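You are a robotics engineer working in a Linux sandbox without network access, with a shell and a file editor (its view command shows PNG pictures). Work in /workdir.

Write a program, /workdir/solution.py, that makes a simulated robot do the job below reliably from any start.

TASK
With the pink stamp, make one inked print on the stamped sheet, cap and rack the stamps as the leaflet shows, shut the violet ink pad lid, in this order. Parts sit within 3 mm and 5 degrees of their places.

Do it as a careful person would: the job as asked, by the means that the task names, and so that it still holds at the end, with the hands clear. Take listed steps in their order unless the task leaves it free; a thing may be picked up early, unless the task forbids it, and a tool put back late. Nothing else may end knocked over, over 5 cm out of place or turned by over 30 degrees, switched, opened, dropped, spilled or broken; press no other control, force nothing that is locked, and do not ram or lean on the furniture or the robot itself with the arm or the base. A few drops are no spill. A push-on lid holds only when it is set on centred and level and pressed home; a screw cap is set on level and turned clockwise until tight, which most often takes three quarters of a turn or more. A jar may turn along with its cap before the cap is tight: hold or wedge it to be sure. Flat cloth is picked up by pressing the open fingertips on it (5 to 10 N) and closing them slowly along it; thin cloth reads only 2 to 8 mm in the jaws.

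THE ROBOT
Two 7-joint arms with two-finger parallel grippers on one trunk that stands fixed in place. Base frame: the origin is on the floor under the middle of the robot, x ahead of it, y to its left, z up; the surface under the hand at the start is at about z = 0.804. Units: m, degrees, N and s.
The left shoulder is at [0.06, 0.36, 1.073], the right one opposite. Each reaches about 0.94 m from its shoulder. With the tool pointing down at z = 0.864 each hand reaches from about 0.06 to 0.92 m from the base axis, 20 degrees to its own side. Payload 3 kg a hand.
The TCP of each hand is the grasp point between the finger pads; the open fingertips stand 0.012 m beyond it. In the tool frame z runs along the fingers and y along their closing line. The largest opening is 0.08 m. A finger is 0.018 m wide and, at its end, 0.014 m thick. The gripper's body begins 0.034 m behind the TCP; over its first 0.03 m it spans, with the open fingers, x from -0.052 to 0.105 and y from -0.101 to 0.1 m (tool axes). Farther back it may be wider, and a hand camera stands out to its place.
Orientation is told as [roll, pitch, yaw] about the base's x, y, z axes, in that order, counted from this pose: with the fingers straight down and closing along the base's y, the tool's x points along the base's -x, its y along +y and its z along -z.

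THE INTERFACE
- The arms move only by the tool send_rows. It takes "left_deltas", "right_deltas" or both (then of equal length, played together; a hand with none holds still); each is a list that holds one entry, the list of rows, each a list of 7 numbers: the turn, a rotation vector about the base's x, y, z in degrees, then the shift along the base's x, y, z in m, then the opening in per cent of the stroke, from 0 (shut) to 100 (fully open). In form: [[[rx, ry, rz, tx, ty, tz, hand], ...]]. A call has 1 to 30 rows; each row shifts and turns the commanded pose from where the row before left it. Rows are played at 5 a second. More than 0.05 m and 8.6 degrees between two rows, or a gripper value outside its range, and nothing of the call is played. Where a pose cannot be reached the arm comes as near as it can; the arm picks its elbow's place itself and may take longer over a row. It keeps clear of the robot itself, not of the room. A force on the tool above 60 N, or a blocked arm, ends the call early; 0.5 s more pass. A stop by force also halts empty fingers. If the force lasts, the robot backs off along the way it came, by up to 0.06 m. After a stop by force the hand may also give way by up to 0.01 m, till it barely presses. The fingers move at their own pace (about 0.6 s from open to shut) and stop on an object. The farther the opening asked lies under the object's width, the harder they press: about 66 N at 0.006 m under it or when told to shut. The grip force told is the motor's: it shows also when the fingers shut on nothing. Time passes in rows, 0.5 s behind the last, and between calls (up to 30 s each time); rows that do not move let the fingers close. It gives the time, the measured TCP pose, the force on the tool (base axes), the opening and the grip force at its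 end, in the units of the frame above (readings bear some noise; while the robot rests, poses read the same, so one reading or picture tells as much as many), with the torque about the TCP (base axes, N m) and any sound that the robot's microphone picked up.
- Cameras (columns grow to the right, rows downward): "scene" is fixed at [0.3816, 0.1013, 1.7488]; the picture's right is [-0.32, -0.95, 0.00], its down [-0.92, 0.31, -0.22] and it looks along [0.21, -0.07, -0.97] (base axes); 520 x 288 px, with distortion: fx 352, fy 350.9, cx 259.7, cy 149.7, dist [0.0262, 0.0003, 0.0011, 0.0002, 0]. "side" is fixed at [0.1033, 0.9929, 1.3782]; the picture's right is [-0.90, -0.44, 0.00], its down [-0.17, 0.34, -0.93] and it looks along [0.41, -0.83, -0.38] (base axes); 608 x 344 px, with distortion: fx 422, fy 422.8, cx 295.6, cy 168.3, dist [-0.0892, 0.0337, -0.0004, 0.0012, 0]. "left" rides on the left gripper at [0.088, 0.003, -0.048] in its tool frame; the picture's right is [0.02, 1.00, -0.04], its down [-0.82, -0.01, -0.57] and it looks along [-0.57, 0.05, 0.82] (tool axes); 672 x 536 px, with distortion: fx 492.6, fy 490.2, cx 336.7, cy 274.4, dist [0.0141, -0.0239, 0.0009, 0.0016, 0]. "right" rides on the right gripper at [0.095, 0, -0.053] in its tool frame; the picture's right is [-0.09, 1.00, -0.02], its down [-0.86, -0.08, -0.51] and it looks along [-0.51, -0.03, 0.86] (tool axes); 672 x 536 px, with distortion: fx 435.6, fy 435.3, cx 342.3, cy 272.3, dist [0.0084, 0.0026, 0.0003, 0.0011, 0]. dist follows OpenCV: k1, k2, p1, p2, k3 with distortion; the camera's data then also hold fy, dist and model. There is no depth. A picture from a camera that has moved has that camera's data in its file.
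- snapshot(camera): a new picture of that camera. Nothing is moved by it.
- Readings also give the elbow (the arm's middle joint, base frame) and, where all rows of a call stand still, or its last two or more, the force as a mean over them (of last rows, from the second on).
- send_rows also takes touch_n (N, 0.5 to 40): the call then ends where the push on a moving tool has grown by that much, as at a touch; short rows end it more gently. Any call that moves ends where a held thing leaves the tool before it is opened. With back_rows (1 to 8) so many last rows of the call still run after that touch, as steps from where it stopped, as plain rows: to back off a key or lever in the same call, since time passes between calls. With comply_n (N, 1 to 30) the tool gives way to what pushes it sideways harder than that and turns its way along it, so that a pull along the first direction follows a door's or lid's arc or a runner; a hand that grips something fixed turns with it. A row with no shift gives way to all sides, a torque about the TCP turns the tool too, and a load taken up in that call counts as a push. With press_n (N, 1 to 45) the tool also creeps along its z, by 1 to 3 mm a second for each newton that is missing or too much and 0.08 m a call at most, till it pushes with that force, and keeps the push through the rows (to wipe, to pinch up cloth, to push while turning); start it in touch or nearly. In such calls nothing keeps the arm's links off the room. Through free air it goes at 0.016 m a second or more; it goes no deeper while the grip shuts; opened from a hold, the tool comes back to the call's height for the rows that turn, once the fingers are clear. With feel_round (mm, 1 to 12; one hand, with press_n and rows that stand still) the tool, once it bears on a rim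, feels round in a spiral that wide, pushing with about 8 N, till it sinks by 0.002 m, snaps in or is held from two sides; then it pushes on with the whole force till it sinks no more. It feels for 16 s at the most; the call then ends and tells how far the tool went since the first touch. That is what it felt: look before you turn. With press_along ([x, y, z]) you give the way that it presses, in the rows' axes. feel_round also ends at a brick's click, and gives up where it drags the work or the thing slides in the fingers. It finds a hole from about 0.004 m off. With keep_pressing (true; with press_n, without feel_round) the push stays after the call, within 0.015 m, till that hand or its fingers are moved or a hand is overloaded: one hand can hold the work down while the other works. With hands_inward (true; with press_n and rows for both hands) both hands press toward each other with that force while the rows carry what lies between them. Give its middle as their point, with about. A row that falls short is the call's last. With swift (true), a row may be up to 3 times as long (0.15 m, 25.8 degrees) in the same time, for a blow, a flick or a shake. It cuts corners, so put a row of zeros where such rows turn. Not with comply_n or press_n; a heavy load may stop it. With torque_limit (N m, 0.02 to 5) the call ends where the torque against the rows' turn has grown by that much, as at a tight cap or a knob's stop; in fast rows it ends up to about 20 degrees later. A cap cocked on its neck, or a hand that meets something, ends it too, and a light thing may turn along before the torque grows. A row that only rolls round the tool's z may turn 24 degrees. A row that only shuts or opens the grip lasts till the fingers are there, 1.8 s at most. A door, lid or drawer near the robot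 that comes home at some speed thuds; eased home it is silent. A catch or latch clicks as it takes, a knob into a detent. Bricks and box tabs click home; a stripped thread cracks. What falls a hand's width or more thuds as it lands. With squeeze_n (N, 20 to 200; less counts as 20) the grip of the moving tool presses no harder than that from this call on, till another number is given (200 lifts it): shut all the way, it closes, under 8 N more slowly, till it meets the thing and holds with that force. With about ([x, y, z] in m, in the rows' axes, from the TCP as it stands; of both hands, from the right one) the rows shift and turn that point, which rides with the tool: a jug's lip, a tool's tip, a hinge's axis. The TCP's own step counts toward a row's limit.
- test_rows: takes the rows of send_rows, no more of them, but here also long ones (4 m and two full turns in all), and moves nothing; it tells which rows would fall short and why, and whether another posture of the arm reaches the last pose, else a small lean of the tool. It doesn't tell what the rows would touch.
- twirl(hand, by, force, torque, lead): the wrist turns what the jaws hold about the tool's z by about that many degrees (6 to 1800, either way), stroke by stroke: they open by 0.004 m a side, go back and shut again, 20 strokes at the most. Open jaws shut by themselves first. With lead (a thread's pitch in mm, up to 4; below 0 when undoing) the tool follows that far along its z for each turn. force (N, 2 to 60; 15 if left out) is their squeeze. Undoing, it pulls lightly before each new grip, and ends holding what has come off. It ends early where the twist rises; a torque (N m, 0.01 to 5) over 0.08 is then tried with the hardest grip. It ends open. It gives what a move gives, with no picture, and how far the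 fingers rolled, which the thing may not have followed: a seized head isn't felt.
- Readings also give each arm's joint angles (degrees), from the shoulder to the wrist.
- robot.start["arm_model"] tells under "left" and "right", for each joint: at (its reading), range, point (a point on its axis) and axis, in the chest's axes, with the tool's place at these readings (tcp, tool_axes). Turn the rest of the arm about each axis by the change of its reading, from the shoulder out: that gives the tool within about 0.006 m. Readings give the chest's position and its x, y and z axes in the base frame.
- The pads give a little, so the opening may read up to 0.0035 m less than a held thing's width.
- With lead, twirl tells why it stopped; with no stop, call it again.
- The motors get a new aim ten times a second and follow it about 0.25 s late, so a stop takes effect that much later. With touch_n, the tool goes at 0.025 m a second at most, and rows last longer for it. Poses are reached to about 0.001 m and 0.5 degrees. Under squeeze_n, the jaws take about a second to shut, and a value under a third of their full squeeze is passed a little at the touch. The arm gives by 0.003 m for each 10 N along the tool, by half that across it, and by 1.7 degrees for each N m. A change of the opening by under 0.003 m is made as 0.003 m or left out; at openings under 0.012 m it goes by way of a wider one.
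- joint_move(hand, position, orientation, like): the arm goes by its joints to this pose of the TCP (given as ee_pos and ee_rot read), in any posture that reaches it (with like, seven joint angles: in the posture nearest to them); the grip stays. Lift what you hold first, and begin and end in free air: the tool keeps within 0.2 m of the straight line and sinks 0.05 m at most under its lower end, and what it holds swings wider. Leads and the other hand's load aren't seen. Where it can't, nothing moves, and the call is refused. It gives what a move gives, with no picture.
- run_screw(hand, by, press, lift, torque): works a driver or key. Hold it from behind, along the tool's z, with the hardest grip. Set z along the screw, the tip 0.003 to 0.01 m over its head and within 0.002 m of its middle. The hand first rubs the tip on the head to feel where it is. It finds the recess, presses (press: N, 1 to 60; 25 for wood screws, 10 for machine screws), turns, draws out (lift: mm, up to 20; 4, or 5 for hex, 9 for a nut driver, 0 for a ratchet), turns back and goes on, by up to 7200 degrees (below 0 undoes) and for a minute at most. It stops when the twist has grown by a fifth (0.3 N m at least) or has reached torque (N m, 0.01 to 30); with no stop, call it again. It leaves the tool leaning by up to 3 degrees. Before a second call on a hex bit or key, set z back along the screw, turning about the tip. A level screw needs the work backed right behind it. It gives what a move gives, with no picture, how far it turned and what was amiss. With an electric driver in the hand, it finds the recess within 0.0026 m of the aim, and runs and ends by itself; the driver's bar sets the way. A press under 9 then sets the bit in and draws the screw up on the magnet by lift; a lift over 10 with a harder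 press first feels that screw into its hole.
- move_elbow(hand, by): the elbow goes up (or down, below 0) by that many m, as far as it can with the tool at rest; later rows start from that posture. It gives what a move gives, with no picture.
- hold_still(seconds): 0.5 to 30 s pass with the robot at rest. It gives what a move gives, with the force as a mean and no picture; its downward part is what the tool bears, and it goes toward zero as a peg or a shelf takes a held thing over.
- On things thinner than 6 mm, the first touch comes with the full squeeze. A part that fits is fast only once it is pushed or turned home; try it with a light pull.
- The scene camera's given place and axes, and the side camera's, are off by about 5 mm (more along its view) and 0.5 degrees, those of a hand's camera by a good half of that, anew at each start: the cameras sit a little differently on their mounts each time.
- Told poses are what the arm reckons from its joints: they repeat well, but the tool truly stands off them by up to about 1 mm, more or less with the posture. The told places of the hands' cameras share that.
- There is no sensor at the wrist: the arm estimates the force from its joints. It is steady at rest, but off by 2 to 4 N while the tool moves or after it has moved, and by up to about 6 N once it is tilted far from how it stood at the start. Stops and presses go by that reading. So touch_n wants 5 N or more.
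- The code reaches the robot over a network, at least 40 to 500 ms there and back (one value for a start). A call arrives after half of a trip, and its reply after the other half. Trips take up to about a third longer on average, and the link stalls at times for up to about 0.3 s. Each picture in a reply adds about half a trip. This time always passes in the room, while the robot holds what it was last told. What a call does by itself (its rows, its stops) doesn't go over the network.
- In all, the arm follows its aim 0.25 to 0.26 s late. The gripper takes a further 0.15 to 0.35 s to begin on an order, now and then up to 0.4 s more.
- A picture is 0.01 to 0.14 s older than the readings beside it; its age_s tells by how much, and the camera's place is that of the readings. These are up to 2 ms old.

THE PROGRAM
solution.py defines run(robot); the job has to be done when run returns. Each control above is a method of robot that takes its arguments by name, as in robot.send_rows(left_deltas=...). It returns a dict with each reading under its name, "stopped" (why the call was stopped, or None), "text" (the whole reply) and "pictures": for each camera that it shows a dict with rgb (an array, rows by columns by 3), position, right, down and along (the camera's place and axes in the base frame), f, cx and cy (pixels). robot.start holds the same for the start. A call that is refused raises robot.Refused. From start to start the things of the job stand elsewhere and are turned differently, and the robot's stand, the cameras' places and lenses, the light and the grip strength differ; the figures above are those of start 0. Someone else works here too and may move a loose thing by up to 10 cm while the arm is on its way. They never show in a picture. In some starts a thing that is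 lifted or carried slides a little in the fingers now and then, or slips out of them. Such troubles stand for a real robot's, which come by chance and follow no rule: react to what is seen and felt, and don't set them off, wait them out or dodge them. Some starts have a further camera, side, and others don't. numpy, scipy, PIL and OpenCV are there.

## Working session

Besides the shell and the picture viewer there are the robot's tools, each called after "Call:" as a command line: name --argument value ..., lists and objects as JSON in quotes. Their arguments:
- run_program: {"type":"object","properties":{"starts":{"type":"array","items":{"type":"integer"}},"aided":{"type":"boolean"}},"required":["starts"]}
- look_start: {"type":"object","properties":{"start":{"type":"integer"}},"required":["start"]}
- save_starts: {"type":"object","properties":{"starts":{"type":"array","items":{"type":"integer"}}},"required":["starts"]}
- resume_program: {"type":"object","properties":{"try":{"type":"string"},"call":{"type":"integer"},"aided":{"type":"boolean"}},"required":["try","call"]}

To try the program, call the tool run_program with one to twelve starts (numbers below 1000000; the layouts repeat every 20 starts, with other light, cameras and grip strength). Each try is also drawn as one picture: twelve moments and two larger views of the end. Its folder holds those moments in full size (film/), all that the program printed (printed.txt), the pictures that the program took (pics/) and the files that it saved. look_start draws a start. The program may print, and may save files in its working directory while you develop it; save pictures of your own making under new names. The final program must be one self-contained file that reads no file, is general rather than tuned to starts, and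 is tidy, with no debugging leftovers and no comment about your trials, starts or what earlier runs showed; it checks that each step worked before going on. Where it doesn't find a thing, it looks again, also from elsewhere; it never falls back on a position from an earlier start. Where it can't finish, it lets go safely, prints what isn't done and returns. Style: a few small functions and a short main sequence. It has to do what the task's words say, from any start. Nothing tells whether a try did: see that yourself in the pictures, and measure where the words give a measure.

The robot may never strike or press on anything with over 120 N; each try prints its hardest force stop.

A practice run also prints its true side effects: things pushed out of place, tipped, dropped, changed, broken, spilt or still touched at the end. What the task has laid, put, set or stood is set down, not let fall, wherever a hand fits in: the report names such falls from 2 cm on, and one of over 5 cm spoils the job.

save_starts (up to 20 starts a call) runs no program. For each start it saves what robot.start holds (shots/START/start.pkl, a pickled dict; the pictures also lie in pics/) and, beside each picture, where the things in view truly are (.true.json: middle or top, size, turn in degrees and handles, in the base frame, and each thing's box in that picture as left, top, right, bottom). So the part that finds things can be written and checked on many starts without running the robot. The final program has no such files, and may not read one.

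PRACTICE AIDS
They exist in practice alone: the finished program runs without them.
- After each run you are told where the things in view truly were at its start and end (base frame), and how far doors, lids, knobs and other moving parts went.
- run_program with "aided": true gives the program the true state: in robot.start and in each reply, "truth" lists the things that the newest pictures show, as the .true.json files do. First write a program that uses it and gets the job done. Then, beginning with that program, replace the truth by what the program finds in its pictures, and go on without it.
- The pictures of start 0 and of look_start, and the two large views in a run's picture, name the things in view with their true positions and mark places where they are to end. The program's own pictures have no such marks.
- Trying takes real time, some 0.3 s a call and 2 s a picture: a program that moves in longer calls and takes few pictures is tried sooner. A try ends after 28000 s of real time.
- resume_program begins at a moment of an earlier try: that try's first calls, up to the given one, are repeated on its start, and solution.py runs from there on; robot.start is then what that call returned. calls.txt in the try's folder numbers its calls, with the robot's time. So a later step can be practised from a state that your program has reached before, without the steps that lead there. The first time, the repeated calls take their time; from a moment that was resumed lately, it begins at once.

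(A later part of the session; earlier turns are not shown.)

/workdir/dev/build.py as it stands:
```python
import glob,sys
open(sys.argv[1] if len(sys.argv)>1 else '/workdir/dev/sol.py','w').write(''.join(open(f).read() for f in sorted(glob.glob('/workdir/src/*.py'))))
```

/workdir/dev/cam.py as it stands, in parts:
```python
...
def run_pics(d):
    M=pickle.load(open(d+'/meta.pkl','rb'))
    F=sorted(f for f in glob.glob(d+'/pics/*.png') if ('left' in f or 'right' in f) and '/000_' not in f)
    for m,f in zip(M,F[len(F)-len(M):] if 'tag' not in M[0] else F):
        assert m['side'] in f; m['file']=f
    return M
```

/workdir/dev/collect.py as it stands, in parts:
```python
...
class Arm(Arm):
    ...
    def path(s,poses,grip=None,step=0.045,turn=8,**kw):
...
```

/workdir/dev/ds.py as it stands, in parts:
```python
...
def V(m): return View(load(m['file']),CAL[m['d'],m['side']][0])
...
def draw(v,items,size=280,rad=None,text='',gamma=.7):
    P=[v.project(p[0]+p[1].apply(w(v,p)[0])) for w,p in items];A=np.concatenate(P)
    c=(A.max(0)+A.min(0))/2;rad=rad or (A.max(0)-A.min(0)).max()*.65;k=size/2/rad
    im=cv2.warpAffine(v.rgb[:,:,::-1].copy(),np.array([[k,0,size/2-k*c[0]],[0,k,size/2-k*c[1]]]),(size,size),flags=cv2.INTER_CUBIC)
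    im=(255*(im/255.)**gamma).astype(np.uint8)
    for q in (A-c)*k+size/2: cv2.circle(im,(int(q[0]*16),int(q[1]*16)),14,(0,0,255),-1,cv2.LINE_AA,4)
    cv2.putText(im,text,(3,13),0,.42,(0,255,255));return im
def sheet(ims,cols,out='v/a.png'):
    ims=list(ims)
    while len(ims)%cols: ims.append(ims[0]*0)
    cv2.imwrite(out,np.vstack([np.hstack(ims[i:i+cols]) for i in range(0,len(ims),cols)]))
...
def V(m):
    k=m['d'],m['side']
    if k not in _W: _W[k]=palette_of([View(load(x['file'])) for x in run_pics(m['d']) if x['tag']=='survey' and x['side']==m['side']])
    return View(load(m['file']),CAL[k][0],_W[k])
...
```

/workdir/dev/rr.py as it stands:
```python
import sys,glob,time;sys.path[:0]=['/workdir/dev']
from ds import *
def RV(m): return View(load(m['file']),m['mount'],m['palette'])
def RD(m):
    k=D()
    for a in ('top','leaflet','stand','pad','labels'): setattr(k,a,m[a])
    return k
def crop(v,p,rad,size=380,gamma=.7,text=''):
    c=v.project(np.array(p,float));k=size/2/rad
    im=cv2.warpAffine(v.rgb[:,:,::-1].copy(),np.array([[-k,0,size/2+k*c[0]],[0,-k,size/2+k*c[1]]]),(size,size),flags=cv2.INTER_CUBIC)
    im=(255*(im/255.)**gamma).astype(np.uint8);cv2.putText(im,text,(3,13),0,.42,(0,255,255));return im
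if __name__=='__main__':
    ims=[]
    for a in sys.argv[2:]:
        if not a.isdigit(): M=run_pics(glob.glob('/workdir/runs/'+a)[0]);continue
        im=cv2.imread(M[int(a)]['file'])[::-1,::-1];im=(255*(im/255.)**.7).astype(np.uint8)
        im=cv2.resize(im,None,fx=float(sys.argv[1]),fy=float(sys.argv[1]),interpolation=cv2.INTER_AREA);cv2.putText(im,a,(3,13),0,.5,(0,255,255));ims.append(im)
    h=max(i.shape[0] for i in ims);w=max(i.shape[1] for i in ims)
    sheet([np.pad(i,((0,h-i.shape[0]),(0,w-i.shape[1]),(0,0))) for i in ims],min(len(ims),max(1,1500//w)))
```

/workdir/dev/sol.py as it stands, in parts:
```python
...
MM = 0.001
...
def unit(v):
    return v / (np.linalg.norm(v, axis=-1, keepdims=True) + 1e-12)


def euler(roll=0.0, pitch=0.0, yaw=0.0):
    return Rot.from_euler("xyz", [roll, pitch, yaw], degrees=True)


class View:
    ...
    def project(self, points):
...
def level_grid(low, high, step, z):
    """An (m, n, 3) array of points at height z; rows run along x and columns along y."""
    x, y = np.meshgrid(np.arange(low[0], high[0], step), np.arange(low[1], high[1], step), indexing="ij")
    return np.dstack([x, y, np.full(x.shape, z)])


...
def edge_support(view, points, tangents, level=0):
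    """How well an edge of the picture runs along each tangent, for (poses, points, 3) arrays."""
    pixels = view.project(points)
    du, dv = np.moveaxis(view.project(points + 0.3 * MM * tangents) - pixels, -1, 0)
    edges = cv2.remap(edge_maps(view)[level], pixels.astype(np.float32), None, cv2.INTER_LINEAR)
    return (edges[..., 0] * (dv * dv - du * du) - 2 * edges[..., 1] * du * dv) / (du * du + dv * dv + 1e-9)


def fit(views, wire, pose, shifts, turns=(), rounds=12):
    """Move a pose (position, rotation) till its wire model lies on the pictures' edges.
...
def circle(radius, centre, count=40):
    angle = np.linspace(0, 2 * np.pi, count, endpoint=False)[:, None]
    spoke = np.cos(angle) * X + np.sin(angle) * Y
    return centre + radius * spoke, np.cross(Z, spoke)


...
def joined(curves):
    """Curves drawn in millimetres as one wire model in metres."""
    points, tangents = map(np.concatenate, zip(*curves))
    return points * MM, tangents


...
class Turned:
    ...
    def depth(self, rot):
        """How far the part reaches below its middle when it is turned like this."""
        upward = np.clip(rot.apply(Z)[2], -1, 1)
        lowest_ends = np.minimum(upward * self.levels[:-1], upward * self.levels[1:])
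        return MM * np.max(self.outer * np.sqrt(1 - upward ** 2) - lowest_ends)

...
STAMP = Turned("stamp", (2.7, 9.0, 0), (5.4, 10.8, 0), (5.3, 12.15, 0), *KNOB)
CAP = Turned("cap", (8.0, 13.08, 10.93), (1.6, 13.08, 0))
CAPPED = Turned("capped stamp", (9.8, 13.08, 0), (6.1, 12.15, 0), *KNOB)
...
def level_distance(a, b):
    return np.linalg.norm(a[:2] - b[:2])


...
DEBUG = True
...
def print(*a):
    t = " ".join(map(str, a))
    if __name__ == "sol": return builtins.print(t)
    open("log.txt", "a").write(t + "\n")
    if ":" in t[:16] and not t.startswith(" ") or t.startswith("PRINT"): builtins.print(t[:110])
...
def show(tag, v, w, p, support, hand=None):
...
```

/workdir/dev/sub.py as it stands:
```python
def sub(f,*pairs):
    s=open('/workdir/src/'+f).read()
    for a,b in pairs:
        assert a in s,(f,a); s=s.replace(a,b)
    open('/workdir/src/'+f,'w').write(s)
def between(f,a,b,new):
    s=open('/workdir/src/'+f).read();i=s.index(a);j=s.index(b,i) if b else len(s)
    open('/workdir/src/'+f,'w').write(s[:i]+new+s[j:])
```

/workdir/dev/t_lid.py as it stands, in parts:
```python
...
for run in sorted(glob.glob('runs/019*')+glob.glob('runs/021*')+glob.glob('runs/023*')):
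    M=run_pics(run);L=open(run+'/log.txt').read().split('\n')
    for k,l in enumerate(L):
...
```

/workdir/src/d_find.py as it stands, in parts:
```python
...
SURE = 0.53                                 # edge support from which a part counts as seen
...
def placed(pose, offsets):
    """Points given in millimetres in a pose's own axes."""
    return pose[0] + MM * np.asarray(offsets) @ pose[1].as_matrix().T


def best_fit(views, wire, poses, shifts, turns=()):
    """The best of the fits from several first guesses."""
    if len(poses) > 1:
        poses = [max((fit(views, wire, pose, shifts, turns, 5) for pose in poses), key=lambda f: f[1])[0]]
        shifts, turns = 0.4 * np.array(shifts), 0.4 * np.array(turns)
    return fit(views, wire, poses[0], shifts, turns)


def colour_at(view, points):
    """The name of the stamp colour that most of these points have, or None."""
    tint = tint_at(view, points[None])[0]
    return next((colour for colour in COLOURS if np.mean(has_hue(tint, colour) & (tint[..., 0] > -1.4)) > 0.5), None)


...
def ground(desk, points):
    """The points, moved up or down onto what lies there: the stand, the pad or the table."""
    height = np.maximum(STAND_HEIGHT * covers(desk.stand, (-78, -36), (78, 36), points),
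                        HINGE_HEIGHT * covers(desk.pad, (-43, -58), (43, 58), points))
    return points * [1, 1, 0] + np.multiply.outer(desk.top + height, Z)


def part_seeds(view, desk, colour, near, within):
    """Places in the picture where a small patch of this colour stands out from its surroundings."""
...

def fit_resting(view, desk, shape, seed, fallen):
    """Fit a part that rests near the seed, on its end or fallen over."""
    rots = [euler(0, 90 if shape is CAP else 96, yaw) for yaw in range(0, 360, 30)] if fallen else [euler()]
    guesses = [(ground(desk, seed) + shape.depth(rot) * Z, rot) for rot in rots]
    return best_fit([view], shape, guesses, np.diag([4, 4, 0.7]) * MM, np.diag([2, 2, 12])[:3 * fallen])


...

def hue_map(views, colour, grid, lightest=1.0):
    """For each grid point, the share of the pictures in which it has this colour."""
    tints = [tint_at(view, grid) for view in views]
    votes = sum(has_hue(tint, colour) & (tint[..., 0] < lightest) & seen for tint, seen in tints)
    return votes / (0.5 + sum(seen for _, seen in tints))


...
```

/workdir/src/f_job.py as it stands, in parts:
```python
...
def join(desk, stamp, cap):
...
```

Call:
run_program --starts '[139,141,125,126,127,128]'

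```text
start 139: the program ran to its end; ended at 1938 s after 837 calls; force stops 0; side effects: none; picture: runs/028_start139/film.png
truly, at the start (base frame, m): pink stamp middle [0.683, 0.008, 0.81], turned -77.0 degrees; stamped sheet middle [0.625, -0.279, 0.794], its own corners [[0.557, -0.152, 0.796], [0.499, -0.356, 0.794], [0.696, -0.409, 0.797], [0.75, -0.201, 0.794]], 100% lying open; wooden stamp stand middle [0.781, 0.053, 0.806], turned -117.0 degrees; teal stamp middle [0.722, 0.138, 0.81], turned 60.0 degrees; cream stamp middle [0.712, 0.065, 0.81], turned 84.0 degrees; pink stamp cap middle [0.646, 0.118, 0.799], turned -97.0 degrees; teal stamp cap middle [0.616, 0.064, 0.799], turned -110.0 degrees; cream stamp cap middle [0.673, 0.179, 0.799], turned -101.0 degrees; violet ink pad lid middle [0.734, -0.088, 0.81], turned to 160.1 degrees (shut 0.0, open 178.0); violet ink pad middle [0.677, -0.104, 0.799], turned -74.0 degrees; blank white sheet middle [0.765, 0.38, 0.794], its own corners [[0.711, 0.497, 0.796], [0.673, 0.29, 0.797], [0.818, 0.263, 0.794], [0.856, 0.47, 0.794]], 100% lying open
truly, at the end (base frame, m): pink stamp middle [0.814, 0.09, 0.828], turned -62.0 degrees; stamped sheet middle [0.625, -0.279, 0.794], its own corners [[0.557, -0.152, 0.796], [0.499, -0.356, 0.794], [0.696, -0.409, 0.797], [0.75, -0.201, 0.794]], 100% lying open; wooden stamp stand middle [0.782, 0.053, 0.806], turned -117.0 degrees; teal stamp middle [0.793, 0.047, 0.828], turned 154.0 degrees; cream stamp middle [0.689, 0.028, 0.81], turned -145.0 degrees; pink stamp cap middle [0.814, 0.09, 0.814], turned 10.0 degrees; teal stamp cap middle [0.793, 0.047, 0.814], turned -155.0 degrees; cream stamp cap middle [0.673, 0.179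, 0.799], turned -101.0 degrees; violet ink pad lid middle [0.734, -0.087, 0.809], turned to 160.6 degrees (shut 0.0, open 178.0); blank white sheet middle [0.765, 0.38, 0.794], its own corners [[0.711, 0.497, 0.796], [0.673, 0.29, 0.797], [0.818, 0.263, 0.794], [0.856, 0.47, 0.794]], 100% lying open; red ink pad lid middle [0.897, 0.346, 0.806], turned to -0.0 degrees (shut 0.0, open 178.0); red ink pad middle [0.896, 0.345, 0.799], turned -142.0 degrees; yellow slip middle [0.794, 0.61, 0.794], its own corners [[0.766, 0.696, 0.797], [0.722, 0.555, 0.794], [0.822, 0.523, 0.797], [0.866, 0.664, 0.794]], 100% lying open; violet ink pad middle [0.678, -0.104, 0.799], turned -74.0 degrees
truly, parts that move: violet ink pad lid turns from 0 (shut) to 178 (open) degrees: 160.1 at the start, 160.1 to 160.6 on the way, 160.6 at the end; red ink pad lid turns from 0 (shut) to 178 (open) degrees: -0 at the start, -0 to -0 on the way, -0 at the end
make_print: the pink stamp lies differently now
PRINT 0.161
DROP: left pink capped stamp [ 0.489 -0.043  0.095]
rack_stamp: the left hand lost what it held
DROP: left teal stamp [0.6  0.35 0.11]
cap_stamp: the left hand lost what it held
DROP: right cream stamp [0.712 0.066 0.093]
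cap_stamp: the right hand lost what it held
cap_stamp: cannot find the cream stamp
cap_stamp: cannot find the cream stamp
cap_stamp: cannot find the cream stamp
cap_stamp: cannot find the cream stamp
cap_stamp: cannot find the cream stamp
cap_stamp: cannot find the cream stamp
cap_stamp: cannot find the cream stamp
cap_stamp: cannot find the cream stamp
cap_stamp: cannot find the cream stamp
cap_stamp: cannot find the cream stamp
cap_stamp: cannot find the cream stamp
cap_stamp: cannot find the cream stamp
cap_stamp: cannot find the cream stamp
cap_stamp: cannot find the cream stamp
not done: cap_stamp cream
not done: rack_stamp cream
not done: shut_lid
not done: rack_stamp pink
not done: rack_stamp teal
not done: rack_stamp cream

start 141: the program ran to its end; ended at 736 s after 298 calls; force stops 0; side effects: none; picture: runs/028_start141/film.png
truly, at the start (base frame, m): pink stamp middle [0.619, 0.081, 0.821], turned -62.0 degrees; stamped sheet middle [0.638, -0.232, 0.805], its own corners [[0.543, -0.123, 0.807], [0.532, -0.336, 0.805], [0.737, -0.343, 0.809], [0.742, -0.128, 0.805]], 100% lying open; wooden stamp stand middle [0.733, 0.095, 0.817], turned -94.0 degrees; teal stamp middle [0.638, 0.196, 0.821], turned 80.0 degrees; cream stamp middle [0.631, 0.137, 0.821], turned 91.0 degrees; pink stamp cap middle [0.555, 0.179, 0.81], turned -82.0 degrees; teal stamp cap middle [0.562, 0.092, 0.81], turned -90.0 degrees; cream stamp cap middle [0.579, 0.246, 0.81], turned -94.0 degrees; violet ink pad lid middle [0.68, -0.066, 0.821], turned to 160.8 degrees (shut 0.0, open 178.0); violet ink pad middle [0.628, -0.04, 0.81], turned -117.0 degrees; blank white sheet middle [0.625, 0.441, 0.805], its own corners [[0.546, 0.543, 0.808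], [0.556, 0.333, 0.809], [0.703, 0.34, 0.805], [0.694, 0.55, 0.805]], 100% lying open; stamp stand leaflet middle [0.886, 0.094, 0.937], turned -93.0 degrees
truly, at the end (base frame, m): pink stamp middle [0.62, 0.021, 0.818], turned 19.0 degrees; stamped sheet middle [0.638, -0.232, 0.805], its own corners [[0.543, -0.123, 0.807], [0.532, -0.336, 0.805], [0.737, -0.343, 0.809], [0.742, -0.128, 0.805]], 100% lying open; wooden stamp stand middle [0.733, 0.095, 0.817], turned -94.0 degrees; teal stamp middle [0.638, 0.196, 0.821], turned 80.0 degrees; cream stamp middle [0.631, 0.137, 0.821], turned 91.0 degrees; pink stamp cap middle [0.555, 0.179, 0.81], turned -82.0 degrees; teal stamp cap middle [0.562, 0.092, 0.81], turned -90.0 degrees; cream stamp cap middle [0.579, 0.246, 0.81], turned -94.0 degrees; violet ink pad lid middle [0.68, -0.068, 0.819], turned to 164.1 degrees (shut 0.0, open 178.0); blank white sheet middle [0.625, 0.441, 0.805], its own corners [[0.546, 0.543, 0.808], [0.556, 0.333, 0.809], [0.703, 0.34, 0.805], [0.694, 0.55, 0.805]], 100% lying open; red ink pad lid middle [0.775, 0.446, 0.817], turned to -0.0 degrees (shut 0.0, open 178.0); red ink pad middle [0.776, 0.445, 0.81], turned -83.0 degrees; yellow slip middle [0.601, 0.672, 0.805], its own corners [[0.555, 0.749, 0.808], [0.544, 0.602, 0.805], [0.648, 0.594, 0.809], [0.659, 0.741, 0.805]], 100% lying open; violet ink pad middle [0.624, -0.046, 0.81], turned -113.0 degrees; sponge middle [0.915, 0.421, 0.821]; stamp stand leaflet middle [0.886, 0.094, 0.937], turned -93.0 degrees
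truly, parts that move: violet ink pad lid turns from 0 (shut) to 178 (open) degrees: 160.8 at the start, 160.8 to 164.1 on the way, 164.1 at the end; red ink pad lid turns from 0 (shut) to 178 (open) degrees: -0 at the start, -0 to -0 on the way, -0 at the end
DROP: right pink stamp [0.618 0.082 0.069]
make_print: the right hand lost what it held
make_print: the fingers met something on their way down
make_print: cannot find the pink stamp where it was
make_print: cannot find the pink stamp where it was
make_print: cannot find the pink stamp where it was
make_print: cannot find the pink stamp where it was
make_print: cannot find the pink stamp where it was
make_print: cannot find the pink stamp where it was
make_print: cannot find the pink stamp where it was
make_print: cannot find the pink stamp where it was
make_print: cannot find the pink stamp where it was
make_print: cannot find the pink stamp where it was
make_print: cannot find the pink stamp where it was
make_print: cannot find the pink stamp where it was
make_print: cannot find the pink stamp where it was
not done: make_print
not done: cap_stamp pink
not done: rack_stamp pink
not done: cap_stamp teal
not done: rack_stamp teal
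not done: cap_stamp cream
not done: rack_stamp cream
not done: shut_lid
not done: rack_stamp pink
not done: rack_stamp teal
not done: rack_stamp cream

start 125: the program ran to its end; ended at 1085 s after 470 calls; force stops 0; side effects: none; picture: runs/028_start125/film.png
truly, at the start (base frame, m): pink stamp middle [0.674, 0.023, 0.816], turned -56.0 degrees; stamped sheet middle [0.766, -0.251, 0.801], its own corners [[0.646, -0.169, 0.803], [0.689, -0.378, 0.8], [0.889, -0.334, 0.804], [0.841, -0.124, 0.8]], 100% lying open; wooden stamp stand middle [0.74, 0.091, 0.812], turned -90.0 degrees; teal stamp middle [0.662, 0.15, 0.816], turned 96.0 degrees; cream stamp middle [0.664, 0.096, 0.816], turned 96.0 degrees; pink stamp cap middle [0.6, 0.113, 0.805], turned -76.0 degrees; teal stamp cap middle [0.619, 0.028, 0.805], turned -74.0 degrees; cream stamp cap middle [0.602, 0.2, 0.805], turned -89.0 degrees; violet ink pad lid middle [0.79, -0.134, 0.817], turned to 158.9 degrees (shut 0.0, open 178.0); blank white sheet middle [0.585, 0.398, 0.801], its own corners [[0.484, 0.477, 0.803], [0.545, 0.276, 0.804], [0.687, 0.319, 0.8], [0.625, 0.52, 0.8]], 100% lying open; red ink pad lid middle [0.71, 0.44, 0.812], turned to -0.0 degrees (shut 0.0, open 178.0); red ink pad middle [0.711, 0.44, 0.805], turned -52.0 degrees; violet ink pad middle [0.753, -0.087, 0.805], turned -143.0 degrees; yellow slip middle [0.505, 0.615, 0.801], its own corners [[0.441, 0.679, 0.803], [0.466, 0.533, 0.8], [0.57, 0.552, 0.804], [0.544, 0.697, 0.8]], 100% lying open
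truly, at the end (base frame, m): pink stamp middle [0.715, -0.07, 0.815], turned -33.0 degrees; stamped sheet middle [0.766, -0.251, 0.801], its own corners [[0.646, -0.169, 0.803], [0.689, -0.378, 0.8], [0.889, -0.334, 0.804], [0.841, -0.124, 0.8]], 100% lying open; wooden stamp stand middle [0.74, 0.091, 0.812], turned -90.0 degrees; teal stamp middle [0.662, 0.15, 0.816], turned 96.0 degrees; cream stamp middle [0.664, 0.096, 0.816], turned 96.0 degrees; pink stamp cap middle [0.6, 0.113, 0.805], turned -76.0 degrees; teal stamp cap middle [0.619, 0.028, 0.805], turned -74.0 degrees; cream stamp cap middle [0.602, 0.2, 0.805], turned -89.0 degrees; violet ink pad lid middle [0.79, -0.134, 0.817], turned to 158.9 degrees (shut 0.0, open 178.0); blank white sheet middle [0.585, 0.398, 0.801], its own corners [[0.484, 0.477, 0.803], [0.545, 0.276, 0.804], [0.687, 0.319, 0.8], [0.625, 0.52, 0.8]], 100% lying open; red ink pad lid middle [0.71, 0.44, 0.812], turned to -0.0 degrees (shut 0.0, open 178.0); red ink pad middle [0.711, 0.44, 0.805], turned -52.0 degrees; yellow slip middle [0.505, 0.615, 0.801], its own corners [[0.441, 0.679, 0.803], [0.466, 0.533, 0.8], [0.57, 0.552, 0.804], [0.544, 0.697, 0.8]], 100% lying open; violet ink pad middle [0.754, -0.088, 0.805], turned -143.0 degrees; sponge middle [0.902, 0.436, 0.817]; desk lamp middle [0.71, 0.687, 1.028], turned -76.0 degrees
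truly, parts that move: violet ink pad lid turns from 0 (shut) to 178 (open) degrees: 158.9 at the start, 158.9 to 158.9 on the way, 158.9 at the end; red ink pad lid turns from 0 (shut) to 178 (open) degrees: -0 at the start, -0 to -0 on the way, -0 at the end
DROP: right pink stamp [ 0.693 -0.005  0.094]
make_print: the right hand lost what it held
make_print: cannot find the pink stamp
make_print: cannot find the pink stamp
make_print: cannot find the pink stamp
make_print: cannot find the pink stamp
make_print: cannot find the pink stamp
make_print: cannot find the pink stamp where it was
make_print: cannot find the pink stamp where it was
make_print: cannot find the pink stamp where it was
make_print: cannot find the pink stamp
make_print: cannot find the pink stamp
make_print: cannot find the pink stamp
make_print: cannot find the pink stamp
make_print: cannot find the pink stamp
make_print: cannot find the pink stamp where it was
not done: make_print
not done: cap_stamp pink
not done: rack_stamp pink
not done: cap_stamp teal
not done: rack_stamp teal
not done: cap_stamp cream
not done: rack_stamp cream
not done: shut_lid
not done: rack_stamp pink
not done: rack_stamp teal
not done: rack_stamp cream

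start 126: the program ran to its end; ended at 938 s after 537 calls; force stops 0; side effects: none; picture: runs/028_start126/film.png
truly, at the start (base frame, m): pink stamp middle [0.645, -0.037, 0.812], turned -62.0 degrees; stamped sheet middle [0.71, -0.318, 0.796], its own corners [[0.599, -0.226, 0.798], [0.622, -0.437, 0.796], [0.825, -0.413, 0.799], [0.797, -0.2, 0.796]], 100% lying open; wooden stamp stand middle [0.75, 0.069, 0.808], turned -80.0 degrees; teal stamp middle [0.644, 0.087, 0.812], turned 86.0 degrees; cream stamp middle [0.662, 0.042, 0.812], turned 102.0 degrees; pink stamp cap middle [0.58, 0.06, 0.801], turned -82.0 degrees; teal stamp cap middle [0.579, -0.025, 0.801], turned -84.0 degrees; cream stamp cap middle [0.59, 0.139, 0.801], turned -83.0 degrees; violet ink pad lid middle [0.693, -0.103, 0.803], turned to 178.0 degrees (shut 0.0, open 178.0); violet ink pad middle [0.661, -0.153, 0.801], turned -33.0 degrees; blank white sheet middle [0.593, 0.345, 0.796], its own corners [[0.5, 0.433, 0.799], [0.541, 0.228, 0.799], [0.686, 0.257, 0.796], [0.645, 0.463, 0.796]], 100% lying open; red ink pad lid middle [0.742, 0.365, 0.808], turned to -0.0 degrees (shut 0.0, open 178.0); red ink pad middle [0.741, 0.364, 0.801], turned -130.0 degrees
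truly, at the end (base frame, m): pink stamp middle [0.753, 0.119, 0.83], turned 11.0 degrees; stamped sheet middle [0.71, -0.318, 0.796], its own corners [[0.599, -0.226, 0.798], [0.622, -0.437, 0.796], [0.825, -0.413, 0.799], [0.797, -0.2, 0.796]], 100% lying open; wooden stamp stand middle [0.75, 0.069, 0.808], turned -80.0 degrees; teal stamp middle [0.762, 0.071, 0.83], turned 90.0 degrees; cream stamp middle [0.77, 0.023, 0.83], turned 104.0 degrees; pink stamp cap middle [0.753, 0.119, 0.816], turned -13.0 degrees; teal stamp cap middle [0.762, 0.071, 0.816], turned -178.0 degrees; cream stamp cap middle [0.77, 0.023, 0.816], turned -178.0 degrees; violet ink pad lid middle [0.668, -0.152, 0.808], turned to -0.0 degrees (shut 0.0, open 178.0); blank white sheet middle [0.593, 0.345, 0.796], its own corners [[0.5, 0.433, 0.799], [0.541, 0.228, 0.799], [0.686, 0.257, 0.796], [0.645, 0.463, 0.796]], 100% lying open; violet ink pad middle [0.669, -0.153, 0.801], turned -34.0 degrees; yellow slip middle [0.534, 0.569, 0.796], its own corners [[0.476, 0.638, 0.799], [0.488, 0.491, 0.796], [0.592, 0.499, 0.799], [0.581, 0.647, 0.796]], 100% lying open; red ink pad lid middle [0.742, 0.365, 0.808], turned to -0.0 degrees (shut 0.0, open 178.0); red ink pad middle [0.741, 0.364, 0.801], turned -130.0 degrees; desk lamp middle [0.745, 0.62, 1.024], turned -81.0 degrees; desk lamp switch middle [0.823, 0.585, 0.818], slid to -0.0 (shut 0.0, open 0.002)
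truly, parts that move: violet ink pad lid turns from 0 (shut) to 178 (open) degrees: 178 at the start, -0 to 178 on the way, -0 at the end; red ink pad lid turns from 0 (shut) to 178 (open) degrees: -0 at the start, -0 to -0 on the way, -0 at the end; desk lamp switch slides from 0 (shut) to 2 (open) mm: -0 at the start, -0 to -0 on the way, -0 at the end
DROP: right pink stamp [ 0.658 -0.157  0.094]
make_print: the right hand lost what it held
PRINT 0.159
DROP: left pink cap [0.579 0.061 0.025]
cap_stamp: the left hand lost what it held
DROP: left pink capped stamp [0.752 0.119 0.097]
rack_stamp: the left hand lost what it held
cap_stamp: the cream stamp is no longer under the hand

start 127: the program ran to its end; ended at 871 s after 475 calls; force stops 0; side effects: none; picture: runs/028_start127/film.png
truly, at the start (base frame, m): pink stamp middle [0.651, -0.07, 0.813], turned -57.0 degrees; stamped sheet middle [0.689, -0.381, 0.798], its own corners [[0.585, -0.281, 0.8], [0.593, -0.494, 0.798], [0.797, -0.483, 0.801], [0.784, -0.269, 0.798]], 100% lying open; wooden stamp stand middle [0.754, -0.038, 0.809], turned -97.0 degrees; teal stamp middle [0.655, 0.049, 0.813], turned 75.0 degrees; cream stamp middle [0.675, -0.006, 0.813], turned 101.0 degrees; pink stamp cap middle [0.578, 0.021, 0.803], turned -77.0 degrees; teal stamp cap middle [0.571, -0.05, 0.803], turned -95.0 degrees; cream stamp cap middle [0.605, 0.093, 0.803], turned -84.0 degrees; violet ink pad lid middle [0.71, -0.213, 0.808], turned to 170.5 degrees (shut 0.0, open 178.0); violet ink pad middle [0.65, -0.217, 0.803], turned -87.0 degrees; blank white sheet middle [0.617, 0.288, 0.798], its own corners [[0.53, 0.383, 0.8], [0.558, 0.175, 0.801], [0.705, 0.194, 0.798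], [0.677, 0.402, 0.798]], 100% lying open; red ink pad lid middle [0.765, 0.304, 0.809], turned to -0.0 degrees (shut 0.0, open 178.0); red ink pad middle [0.765, 0.303, 0.803], turned -83.0 degrees
truly, at the end (base frame, m): pink stamp middle [0.773, 0.009, 0.832], turned -20.0 degrees; stamped sheet middle [0.689, -0.381, 0.798], its own corners [[0.585, -0.281, 0.8], [0.593, -0.494, 0.798], [0.797, -0.483, 0.801], [0.784, -0.269, 0.798]], 100% lying open; wooden stamp stand middle [0.754, -0.038, 0.809], turned -97.0 degrees; teal stamp middle [0.766, -0.04, 0.832], turned 70.0 degrees; cream stamp middle [0.761, -0.087, 0.832], turned 124.0 degrees; pink stamp cap middle [0.773, 0.009, 0.818], turned -16.0 degrees; teal stamp cap middle [0.766, -0.04, 0.818], turned -2.0 degrees; cream stamp cap middle [0.761, -0.087, 0.818], turned 4.0 degrees; violet ink pad lid middle [0.654, -0.22, 0.809], turned to -0.0 degrees (shut 0.0, open 178.0); blank white sheet middle [0.617, 0.288, 0.798], its own corners [[0.53, 0.383, 0.8], [0.558, 0.175, 0.801], [0.705, 0.194, 0.798], [0.677, 0.402, 0.798]], 100% lying open; violet ink pad middle [0.655, -0.221, 0.803], turned -87.0 degrees; yellow slip middle [0.574, 0.516, 0.798], its own corners [[0.521, 0.589, 0.8], [0.522, 0.441, 0.798], [0.627, 0.442, 0.801], [0.626, 0.59, 0.798]], 100% lying open; red ink pad lid middle [0.765, 0.304, 0.809], turned to -0.0 degrees (shut 0.0, open 178.0); red ink pad middle [0.765, 0.303, 0.803], turned -83.0 degrees; desk lamp middle [0.788, 0.553, 1.025], turned -85.0 degrees; sponge middle [0.921, 0.304, 0.814]
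truly, parts that move: violet ink pad lid turns from 0 (shut) to 178 (open) degrees: 170.5 at the start, -0 to 175.7 on the way, -0 at the end; red ink pad lid turns from 0 (shut) to 178 (open) degrees: -0 at the start, -0 to -0 on the way, -0 at the end
PRINT 0.145
DROP: right pink stamp [ 0.583 -0.373  0.104]
cap_stamp: the right hand lost what it held
DROP: left teal cap [ 0.57  -0.049  0.026]
cap_stamp: the left hand lost what it held
DROP: right cream capped stamp [ 0.542 -0.177  0.159]
rack_stamp: the right hand lost what it held

start 128: the program ran to its end; ended at 1071 s after 603 calls; force stops 0; side effects: none; picture: runs/028_start128/film.png
truly, at the start (base frame, m): pink stamp middle [0.609, 0.017, 0.811], turned -56.0 degrees; stamped sheet middle [0.667, -0.268, 0.796], its own corners [[0.557, -0.175, 0.798], [0.579, -0.387, 0.795], [0.783, -0.362, 0.799], [0.755, -0.149, 0.795]], 100% lying open; wooden stamp stand middle [0.7, 0.101, 0.807], turned -81.0 degrees; teal stamp middle [0.594, 0.147, 0.811], turned 89.0 degrees; cream stamp middle [0.63, 0.094, 0.811], turned 107.0 degrees; pink stamp cap middle [0.535, 0.106, 0.8], turned -76.0 degrees; teal stamp cap middle [0.536, 0.032, 0.8], turned -81.0 degrees; cream stamp cap middle [0.549, 0.184, 0.8], turned -78.0 degrees; violet ink pad lid middle [0.683, -0.094, 0.804], turned to 173.7 degrees (shut 0.0, open 178.0); blank white sheet middle [0.551, 0.396, 0.796], its own corners [[0.458, 0.484, 0.798], [0.5, 0.278, 0.799], [0.645, 0.307, 0.795], [0.603, 0.513, 0.795]], 100% lying open; red ink pad lid middle [0.681, 0.424, 0.807], turned to -0.0 degrees (shut 0.0, open 178.0); violet ink pad middle [0.625, -0.107, 0.8], turned -78.0 degrees; red ink pad middle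 [0.682, 0.424, 0.8], turned -59.0 degrees; stamp stand leaflet middle [0.881, 0.066, 0.923], turned -77.0 degrees; sponge middle [0.856, 0.452, 0.812]
truly, at the end (base frame, m): pink stamp middle [0.705, 0.15, 0.829], turned 144.0 degrees; stamped sheet middle [0.667, -0.268, 0.796], its own corners [[0.557, -0.175, 0.798], [0.579, -0.387, 0.795], [0.783, -0.362, 0.799], [0.755, -0.149, 0.795]], 100% lying open; wooden stamp stand middle [0.701, 0.101, 0.807], turned -81.0 degrees; teal stamp middle [0.713, 0.103, 0.829], turned 90.0 degrees; cream stamp middle [0.721, 0.056, 0.829], turned 144.0 degrees; pink stamp cap middle [0.705, 0.15, 0.815], turned 37.0 degrees; teal stamp cap middle [0.713, 0.103, 0.815], turned -175.0 degrees; cream stamp cap middle [0.721, 0.056, 0.815], turned -159.0 degrees; violet ink pad lid middle [0.63, -0.106, 0.807], turned to -0.0 degrees (shut 0.0, open 178.0); blank white sheet middle [0.551, 0.396, 0.796], its own corners [[0.458, 0.484, 0.798], [0.5, 0.278, 0.799], [0.645, 0.307, 0.795], [0.603, 0.513, 0.795]], 100% lying open; violet ink pad middle [0.63, -0.107, 0.8], turned -79.0 degrees; red ink pad lid middle [0.681, 0.424, 0.807], turned to -0.0 degrees (shut 0.0, open 178.0); red ink pad middle [0.682, 0.424, 0.8], turned -59.0 degrees; yellow slip middle [0.493, 0.619, 0.796], its own corners [[0.435, 0.689, 0.798], [0.446, 0.542, 0.795], [0.551, 0.55, 0.799], [0.54, 0.697, 0.795]], 100% lying open; sponge middle [0.856, 0.452, 0.812]
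truly, parts that move: violet ink pad lid turns from 0 (shut) to 178 (open) degrees: 173.7 at the start, -0 to 178 on the way, -0 at the end; red ink pad lid turns from 0 (shut) to 178 (open) degrees: -0 at the start, -0 to -0 on the way, -0 at the end; desk lamp switch slides from 0 (shut) to 2 (open) mm: -0 at the start, -0 to -0 on the way, -0 at the end
DROP: right pink stamp [ 0.638 -0.309  0.043]
DROP: right pink stamp [ 0.639 -0.309  0.106]
make_print: the right hand lost what it held
PRINT 0.138
cap_stamp: cannot find the pink stamp where it was
cap_stamp: cannot find the pink stamp where it was
cap_stamp: the pink stamp lies differently now
DROP: left pink capped stamp [0.522 0.124 0.16 ]
rack_stamp: the left hand lost what it held
DROP: right teal cap [0.536 0.028 0.027]
cap_stamp: the right hand lost what it held
DROP: left cream capped stamp [0.523 0.13  0.16 ]
rack_stamp: the left hand lost what it held
```

```bash
cd /workdir && cat > dev/t_x.py <<'E'
from rr import *
ims=[]
for run,p,key in (('028_start139',(0.689,0.028,0.81),'DROP: right cream'),('028_start141',(0.62,0.021,0.818),'DROP'),('028_start125',(0.715,-0.07,0.815),'DROP')):
    M=run_pics('/workdir/runs/'+run);L=open('runs/'+run+'/log.txt').read();L=L[L.index(key):].split('\n')
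    idx=[int(l.split()[1]) for l in L if l.startswith('      look')][:6]
    print('\n'.join(l[:130] for l in L[:24] if 'free' not in l))
    for i in idx:
        v=RV(M[i]);ims.append(crop(v,p,0.045*v.lens[0,0]/np.linalg.norm(v.pos-p),250,text=str(i)))
sheet(ims,6)
E
python dev/t_x.py
```

```text
DROP: right cream stamp [0.712 0.066 0.093]
cap_stamp: the right hand lost what it held
      look 69 right t 617.8
   seed cream stamp False [0.42, 0.3, 0.21, 0.17, 0.16, 0.14]
   seed cream stamp True [0.36, 0.35, 0.33, 0.31, 0.3, 0.3]
      look 70 left t 627.5
   seed cream stamp False [0.46, 0.36, 0.16, 0.07, 0.07, 0.05]
   seed cream stamp True [0.35, 0.31, 0.3, 0.29, 0.28, 0.26]
      look 71 right t 636.8
   seed cream stamp False [0.35, 0.18, 0.18, 0.15, 0.1, 0.09]
   seed cream stamp True [0.43, 0.38, 0.35, 0.29, 0.27, 0.22]
      look 72 left t 645.4
   seed cream stamp False [0.39, 0.38, 0.25, 0.17, 0.14, 0.14]
   seed cream stamp True [0.37, 0.34, 0.28, 0.27, 0.27, 0.25]
      look 73 right t 654.4
   seed cream stamp False [0.22, 0.16, 0.15, 0.14, 0.14, 0.09]
   seed cream stamp True [0.32, 0.31, 0.24, 0.21, 0.21, 0.17]
      look 74 left t 663.7
   seed cream stamp False [0.17, 0.16, 0.13, 0.08, 0.08, 0.06]
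   seed cream stamp True [0.36, 0.27, 0.27, 0.25, 0.19, 0.18]
      look 75 right t 672.7
   seed cream stamp False [0.18, 0.17, 0.15, 0.13, 0.11, 0.1]
   seed cream stamp True [0.28, 0.27, 0.25, 0.24, 0.2, 0.19]
      look 76 left t 681.2
DROP: right pink stamp [0.618 0.082 0.069]
make_print: the right hand lost what it held
      look 13 right t 112.8
   seed pink stamp False [0.32, 0.2, 0.19, 0.17, 0.14, 0.12]
   seed pink stamp True [0.38, 0.36, 0.3, 0.28, 0.28, 0.21]
      look 14 left t 122.8
   seed pink stamp False [0.33, 0.23, 0.22, 0.17, 0.12, 0.08]
   seed pink stamp True [0.46, 0.26, 0.26, 0.26, 0.24, 0.19]
      found 14 [0.6373 0.0248 0.817 ] s 0.46 
      look 15 left t 129.1
   seed pink stamp False [0.18, 0.14, 0.11, 0.09, 0.07, 0.05]
   seed pink stamp True [0.64, 0.24, 0.21, 0.18, 0.18, 0.13]
      found 15 [0.6375 0.025  0.8169] s 0.64 
stand_up left pink stamp [0.6418 0.0121 0.8145] [ 0.31 -0.93 -0.18] 108 180
      look 16 left t 138.5
      near 16 [0.6382 0.0249 0.8166] s 0.58 
      t 141.0 left [0.6427, 0.0122, 0.8275] 0.0381 [-0.1, 0.1, 1.9] ['stopped in row 8 (left hand): the force on the tool changed 
      t 151.6 left [0.6371, 0.0296, 0.8417] 0.0 [0.0, 0.6, -0.3] ['stopped in row 19 (left hand): the force on the tool changed by
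make_print: the fingers met something on their way down
      look 17 left t 163.9
   seed pink stamp False [0.38, 0.22, 0.21, 0.13, 0.13, 0.11]
   seed pink stamp True [0.4, 0.36, 0.32, 0.26, 0.24, 0.09]
      look 18 right t 173.0
   seed pink stamp False [0.26, 0.14, 0.14, 0.13, 0.13, 0.12]
DROP: right pink stamp [ 0.693 -0.005  0.094]
make_print: the right hand lost what it held
      look 14 right t 114.8
   seed pink stamp False [0.35, 0.2, 0.19, 0.16, 0.14, 0.13]
   seed pink stamp True [0.31, 0.3, 0.29, 0.27, 0.26, 0.19]
      look 15 left t 124.2
   seed pink stamp False [0.41, 0.21, 0.17, 0.16, 0.15, 0.14]
   seed pink stamp True [0.39, 0.37, 0.34, 0.32, 0.29, 0.25]
      look 16 right t 133.2
   seed pink stamp False [0.24, 0.18, 0.12, 0.07]
   seed pink stamp True [0.35, 0.35, 0.35, 0.22]
      look 17 left t 140.5
   seed pink stamp False [0.36, 0.29, 0.15, 0.14]
   seed pink stamp True [0.38, 0.28, 0.27, 0.17]
      look 18 right t 148.4
   seed pink stamp False [0.29, 0.26]
   seed pink stamp True [0.38, 0.33]
      look 19 left t 155.6
   seed pink stamp False [0.32, 0.32]
   seed pink stamp True [0.29, 0.29]
      look 20 right t 162.2
   seed pink stamp False [0.27, 0.15, 0.1]
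   seed pink stamp True [0.25, 0.24, 0.21]
      look 21 left t 169.1
```

View /workdir/v/a.png

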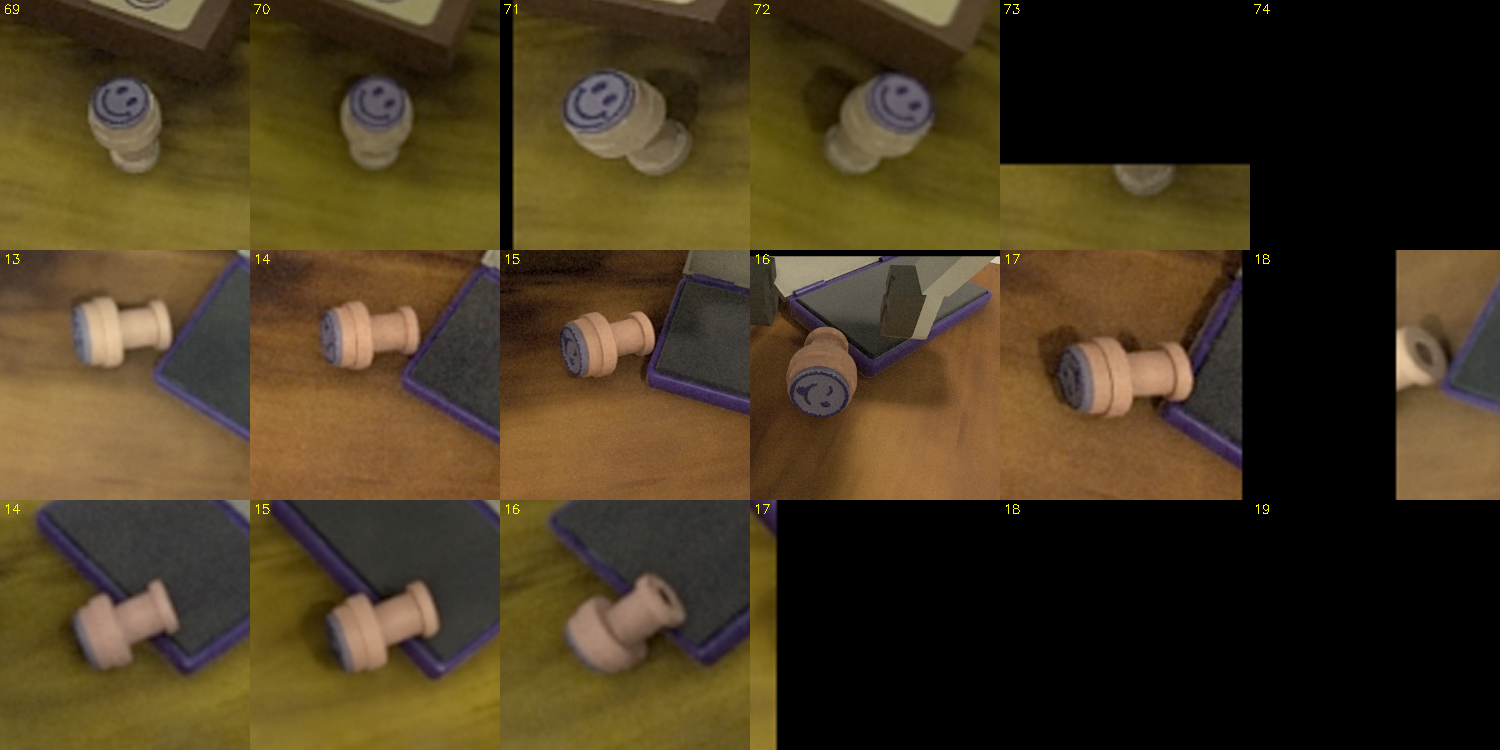

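```bash
cd /workdir && cp -r src dev/src_v2 && python - <<'E'
import sys;sys.path[:0]=['dev']
from sub import *
between('d_find.py','def fit_resting','def hue_map','''def fit_upright(view, desk, shape, seed):
    return fit([view], shape, (ground(desk, seed) + shape.half * Z, euler()), np.diag([4, 4, 0.7]) * MM)


def fit_tumbled(views, desk, shape, seed):
    """Fit a part that lies or leans anyhow near the seed. A second picture tells its height."""
    rots = [euler(), euler(180)] + [euler(0, tilt, yaw) for tilt in (25, 55, 80, 98, 120) for yaw in range(0, 360, 20)]
    around, guesses = level_grid(np.full(2, -0.012), np.full(2, 0.013), 2 * MM, 0).reshape(-1, 3), []
    for rot in rots:
        sight = seed - views[0].pos
        middle = seed + sight * (ground(desk, seed)[2] + shape.depth(rot) - seed[2]) / sight[2]
        points, tangents = (rot.apply(column[::2]) for column in shape(views[0], (middle, rot)))
        support = edge_support(views[0], middle + around[:, None] + points, tangents, 1).mean(1)
        guesses.append(((middle + around[support.argmax()], rot), support.max() * len(points) ** 0.3))
    guesses = [pose for pose, _ in sorted(guesses, key=lambda guess: -guess[1])[:5]]
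    shifts = [1.5 * MM * X, 1.5 * MM * Y, (8 if len(views) > 1 else 1) * MM * unit(sight)]
    return best_fit(views, shape, guesses, shifts, 6 * np.eye(3))


def is_fallen(pose):
    return abs(pose[1].apply(Z)[2]) < 0.7


def is_tidy(desk, shape, pose):
    """Whether a part stands level on the table itself, a stamp on its die."""
    upward = pose[1].apply(Z)[2]
    return (abs(upward) if shape is CAP else upward) > 0.97 and abs(pose[0][2] - shape.half - desk.top) < 4 * MM


def gapes(view, cap):
    """Whether the mouth of a cap that lies flat shows from above."""
    mouth, along = joined([circle(CAP.inner[0], CAP.levels[-1] * Z)])
    if DEBUG: print("   gape", edge_support(view, cap[0] + mouth[None], along).mean().round(2))
    return edge_support(view, cap[0] + mouth[None], along).mean() > 0.5


def ranked(fits, view, colour, least):
    """Those of the fits that have enough edge support and the right colour, the best first."""
    if DEBUG: print("   seed", colour, sorted(round(float(f[1]), 2) for f in fits)[::-1])
    return [(pose, support) for pose, support in sorted(fits, key=lambda found: -found[1])
            if support > least and colour_at(view, placed(pose, circle(5, 0 * Z)[0])) == colour]


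def find_standing(view, desk, shape, colour, near=np.zeros(3), within=2.0):
    """The pose of a part of this shape and colour that stands on the table, or None."""
    fits = [fit_upright(view, desk, shape, seed) for seed in part_seeds(view, desk, colour, near, within)]
    for pose, support in ranked(fits, view, colour, SURE):
        if shape is CAP and fit_upright(view, desk, STAMP, pose[0])[1] > max(SURE, support - 0.28):
            continue                            # a stamp's foot looks much like a cap
        if is_tidy(desk, shape, pose):
            return (pose[0], euler(180)) if shape is CAP and gapes(view, pose) else pose
    return None


def find_tumbled(views, desk, shape, colour, least, near=np.zeros(3), within=2.0):
    """Poses in which a part of this shape and colour may lie, the likeliest first."""
    fits = [fit_tumbled(views, desk, shape, seed) for seed in part_seeds(views[0], desk, colour, near, within)]
    if DEBUG and fits: [show("tumbled", view, shape, *max(fits, key=lambda f: f[1])) for view in views]
    return [pose for pose, _ in ranked(fits, views[0], colour, least)]


''')
E
python dev/build.py; cat > dev/t_tum.py <<'E'
from rr import *
import sol,re
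sol.DEBUG=False
from multiprocessing import Pool
cv2.setNumThreads(1)
SH={'stamp':STAMP,'cap':CAP,'capped':CAPPED}
def cases():
    C=[]
    for run in sorted(glob.glob('runs/019*')+glob.glob('runs/02[1378]*')):
        looks=[];fresh=False
        for l in open(run+'/log.txt'):
            if 'lost what' in l: looks=[];fresh=True
            if l.startswith('pick'): fresh=False
            if l.startswith('      look'): looks.append(int(l.split()[1]))
            if l.startswith('stand_up') and fresh:
                w=l.split();p,a=[np.array(x.split(),float) for x in re.findall(r'\[(.*?)\]',l)]
                C+=[(run,[i],w[2],w[3],p-a*.014*(w[3]!='cap')) for i in looks[-4:]];fresh=False
    for run,c,p,idx in (('runs/028_start139','cream',(0.689,0.028,0.81),(69,70,71,72)),('runs/028_start141','pink',(0.6375,0.025,0.817),(13,14,15)),('runs/028_start141','pink',(0.62,0.021,0.818),(17,19,20,21,22,23,24,25)),('runs/028_start125','pink',(0.715,-0.07,0.815),(14,15,16))):
        C+=[(run,[i],c,'stamp',np.array(p)) for i in idx]+[(run,[idx[0],idx[2]],c,'stamp',np.array(p))]
    return C
def one(c):
    run,idx,col,sh,p=c;M=run_pics(run);V=[RV(M[i]) for i in idx];d=RD(M[idx[0]]);v=V[0];q=v.project(p)
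    if not(20<q[0]<650 and 20<q[1]<516): return None
    t=time.time();F=[fit_tumbled(V,d,SH[sh],s) for s in part_seeds(v,d,col,np.zeros(3),2.)];t=time.time()-t
    R=ranked(F,v,col,0);good=[f for f in F if level_distance(f[0][0],p)<.012];bad=[f for f in R if level_distance(f[0][0],p)>=.012]
    g=max(good,key=lambda f:f[1]) if good else ((p,euler()),0)
    txt='%s %s %.2f%s/%.2f'%(run[-3:],idx,g[1],'' if any(r[1]==g[1] for r in R) else 'X',bad[0][1] if bad else 0)
    return draw(v,[(SH[sh],g[0])],165,text=txt),txt,t
if __name__=='__main__':
    R=[r for r in Pool(2).map(one,cases()) if r]
    sheet([r[0] for r in R],9);print(len(R),np.mean([r[2] for r in R]))
E
OMP_NUM_THREADS=1 python dev/t_tum.py
```

```text
58 1.7820003402644191
```

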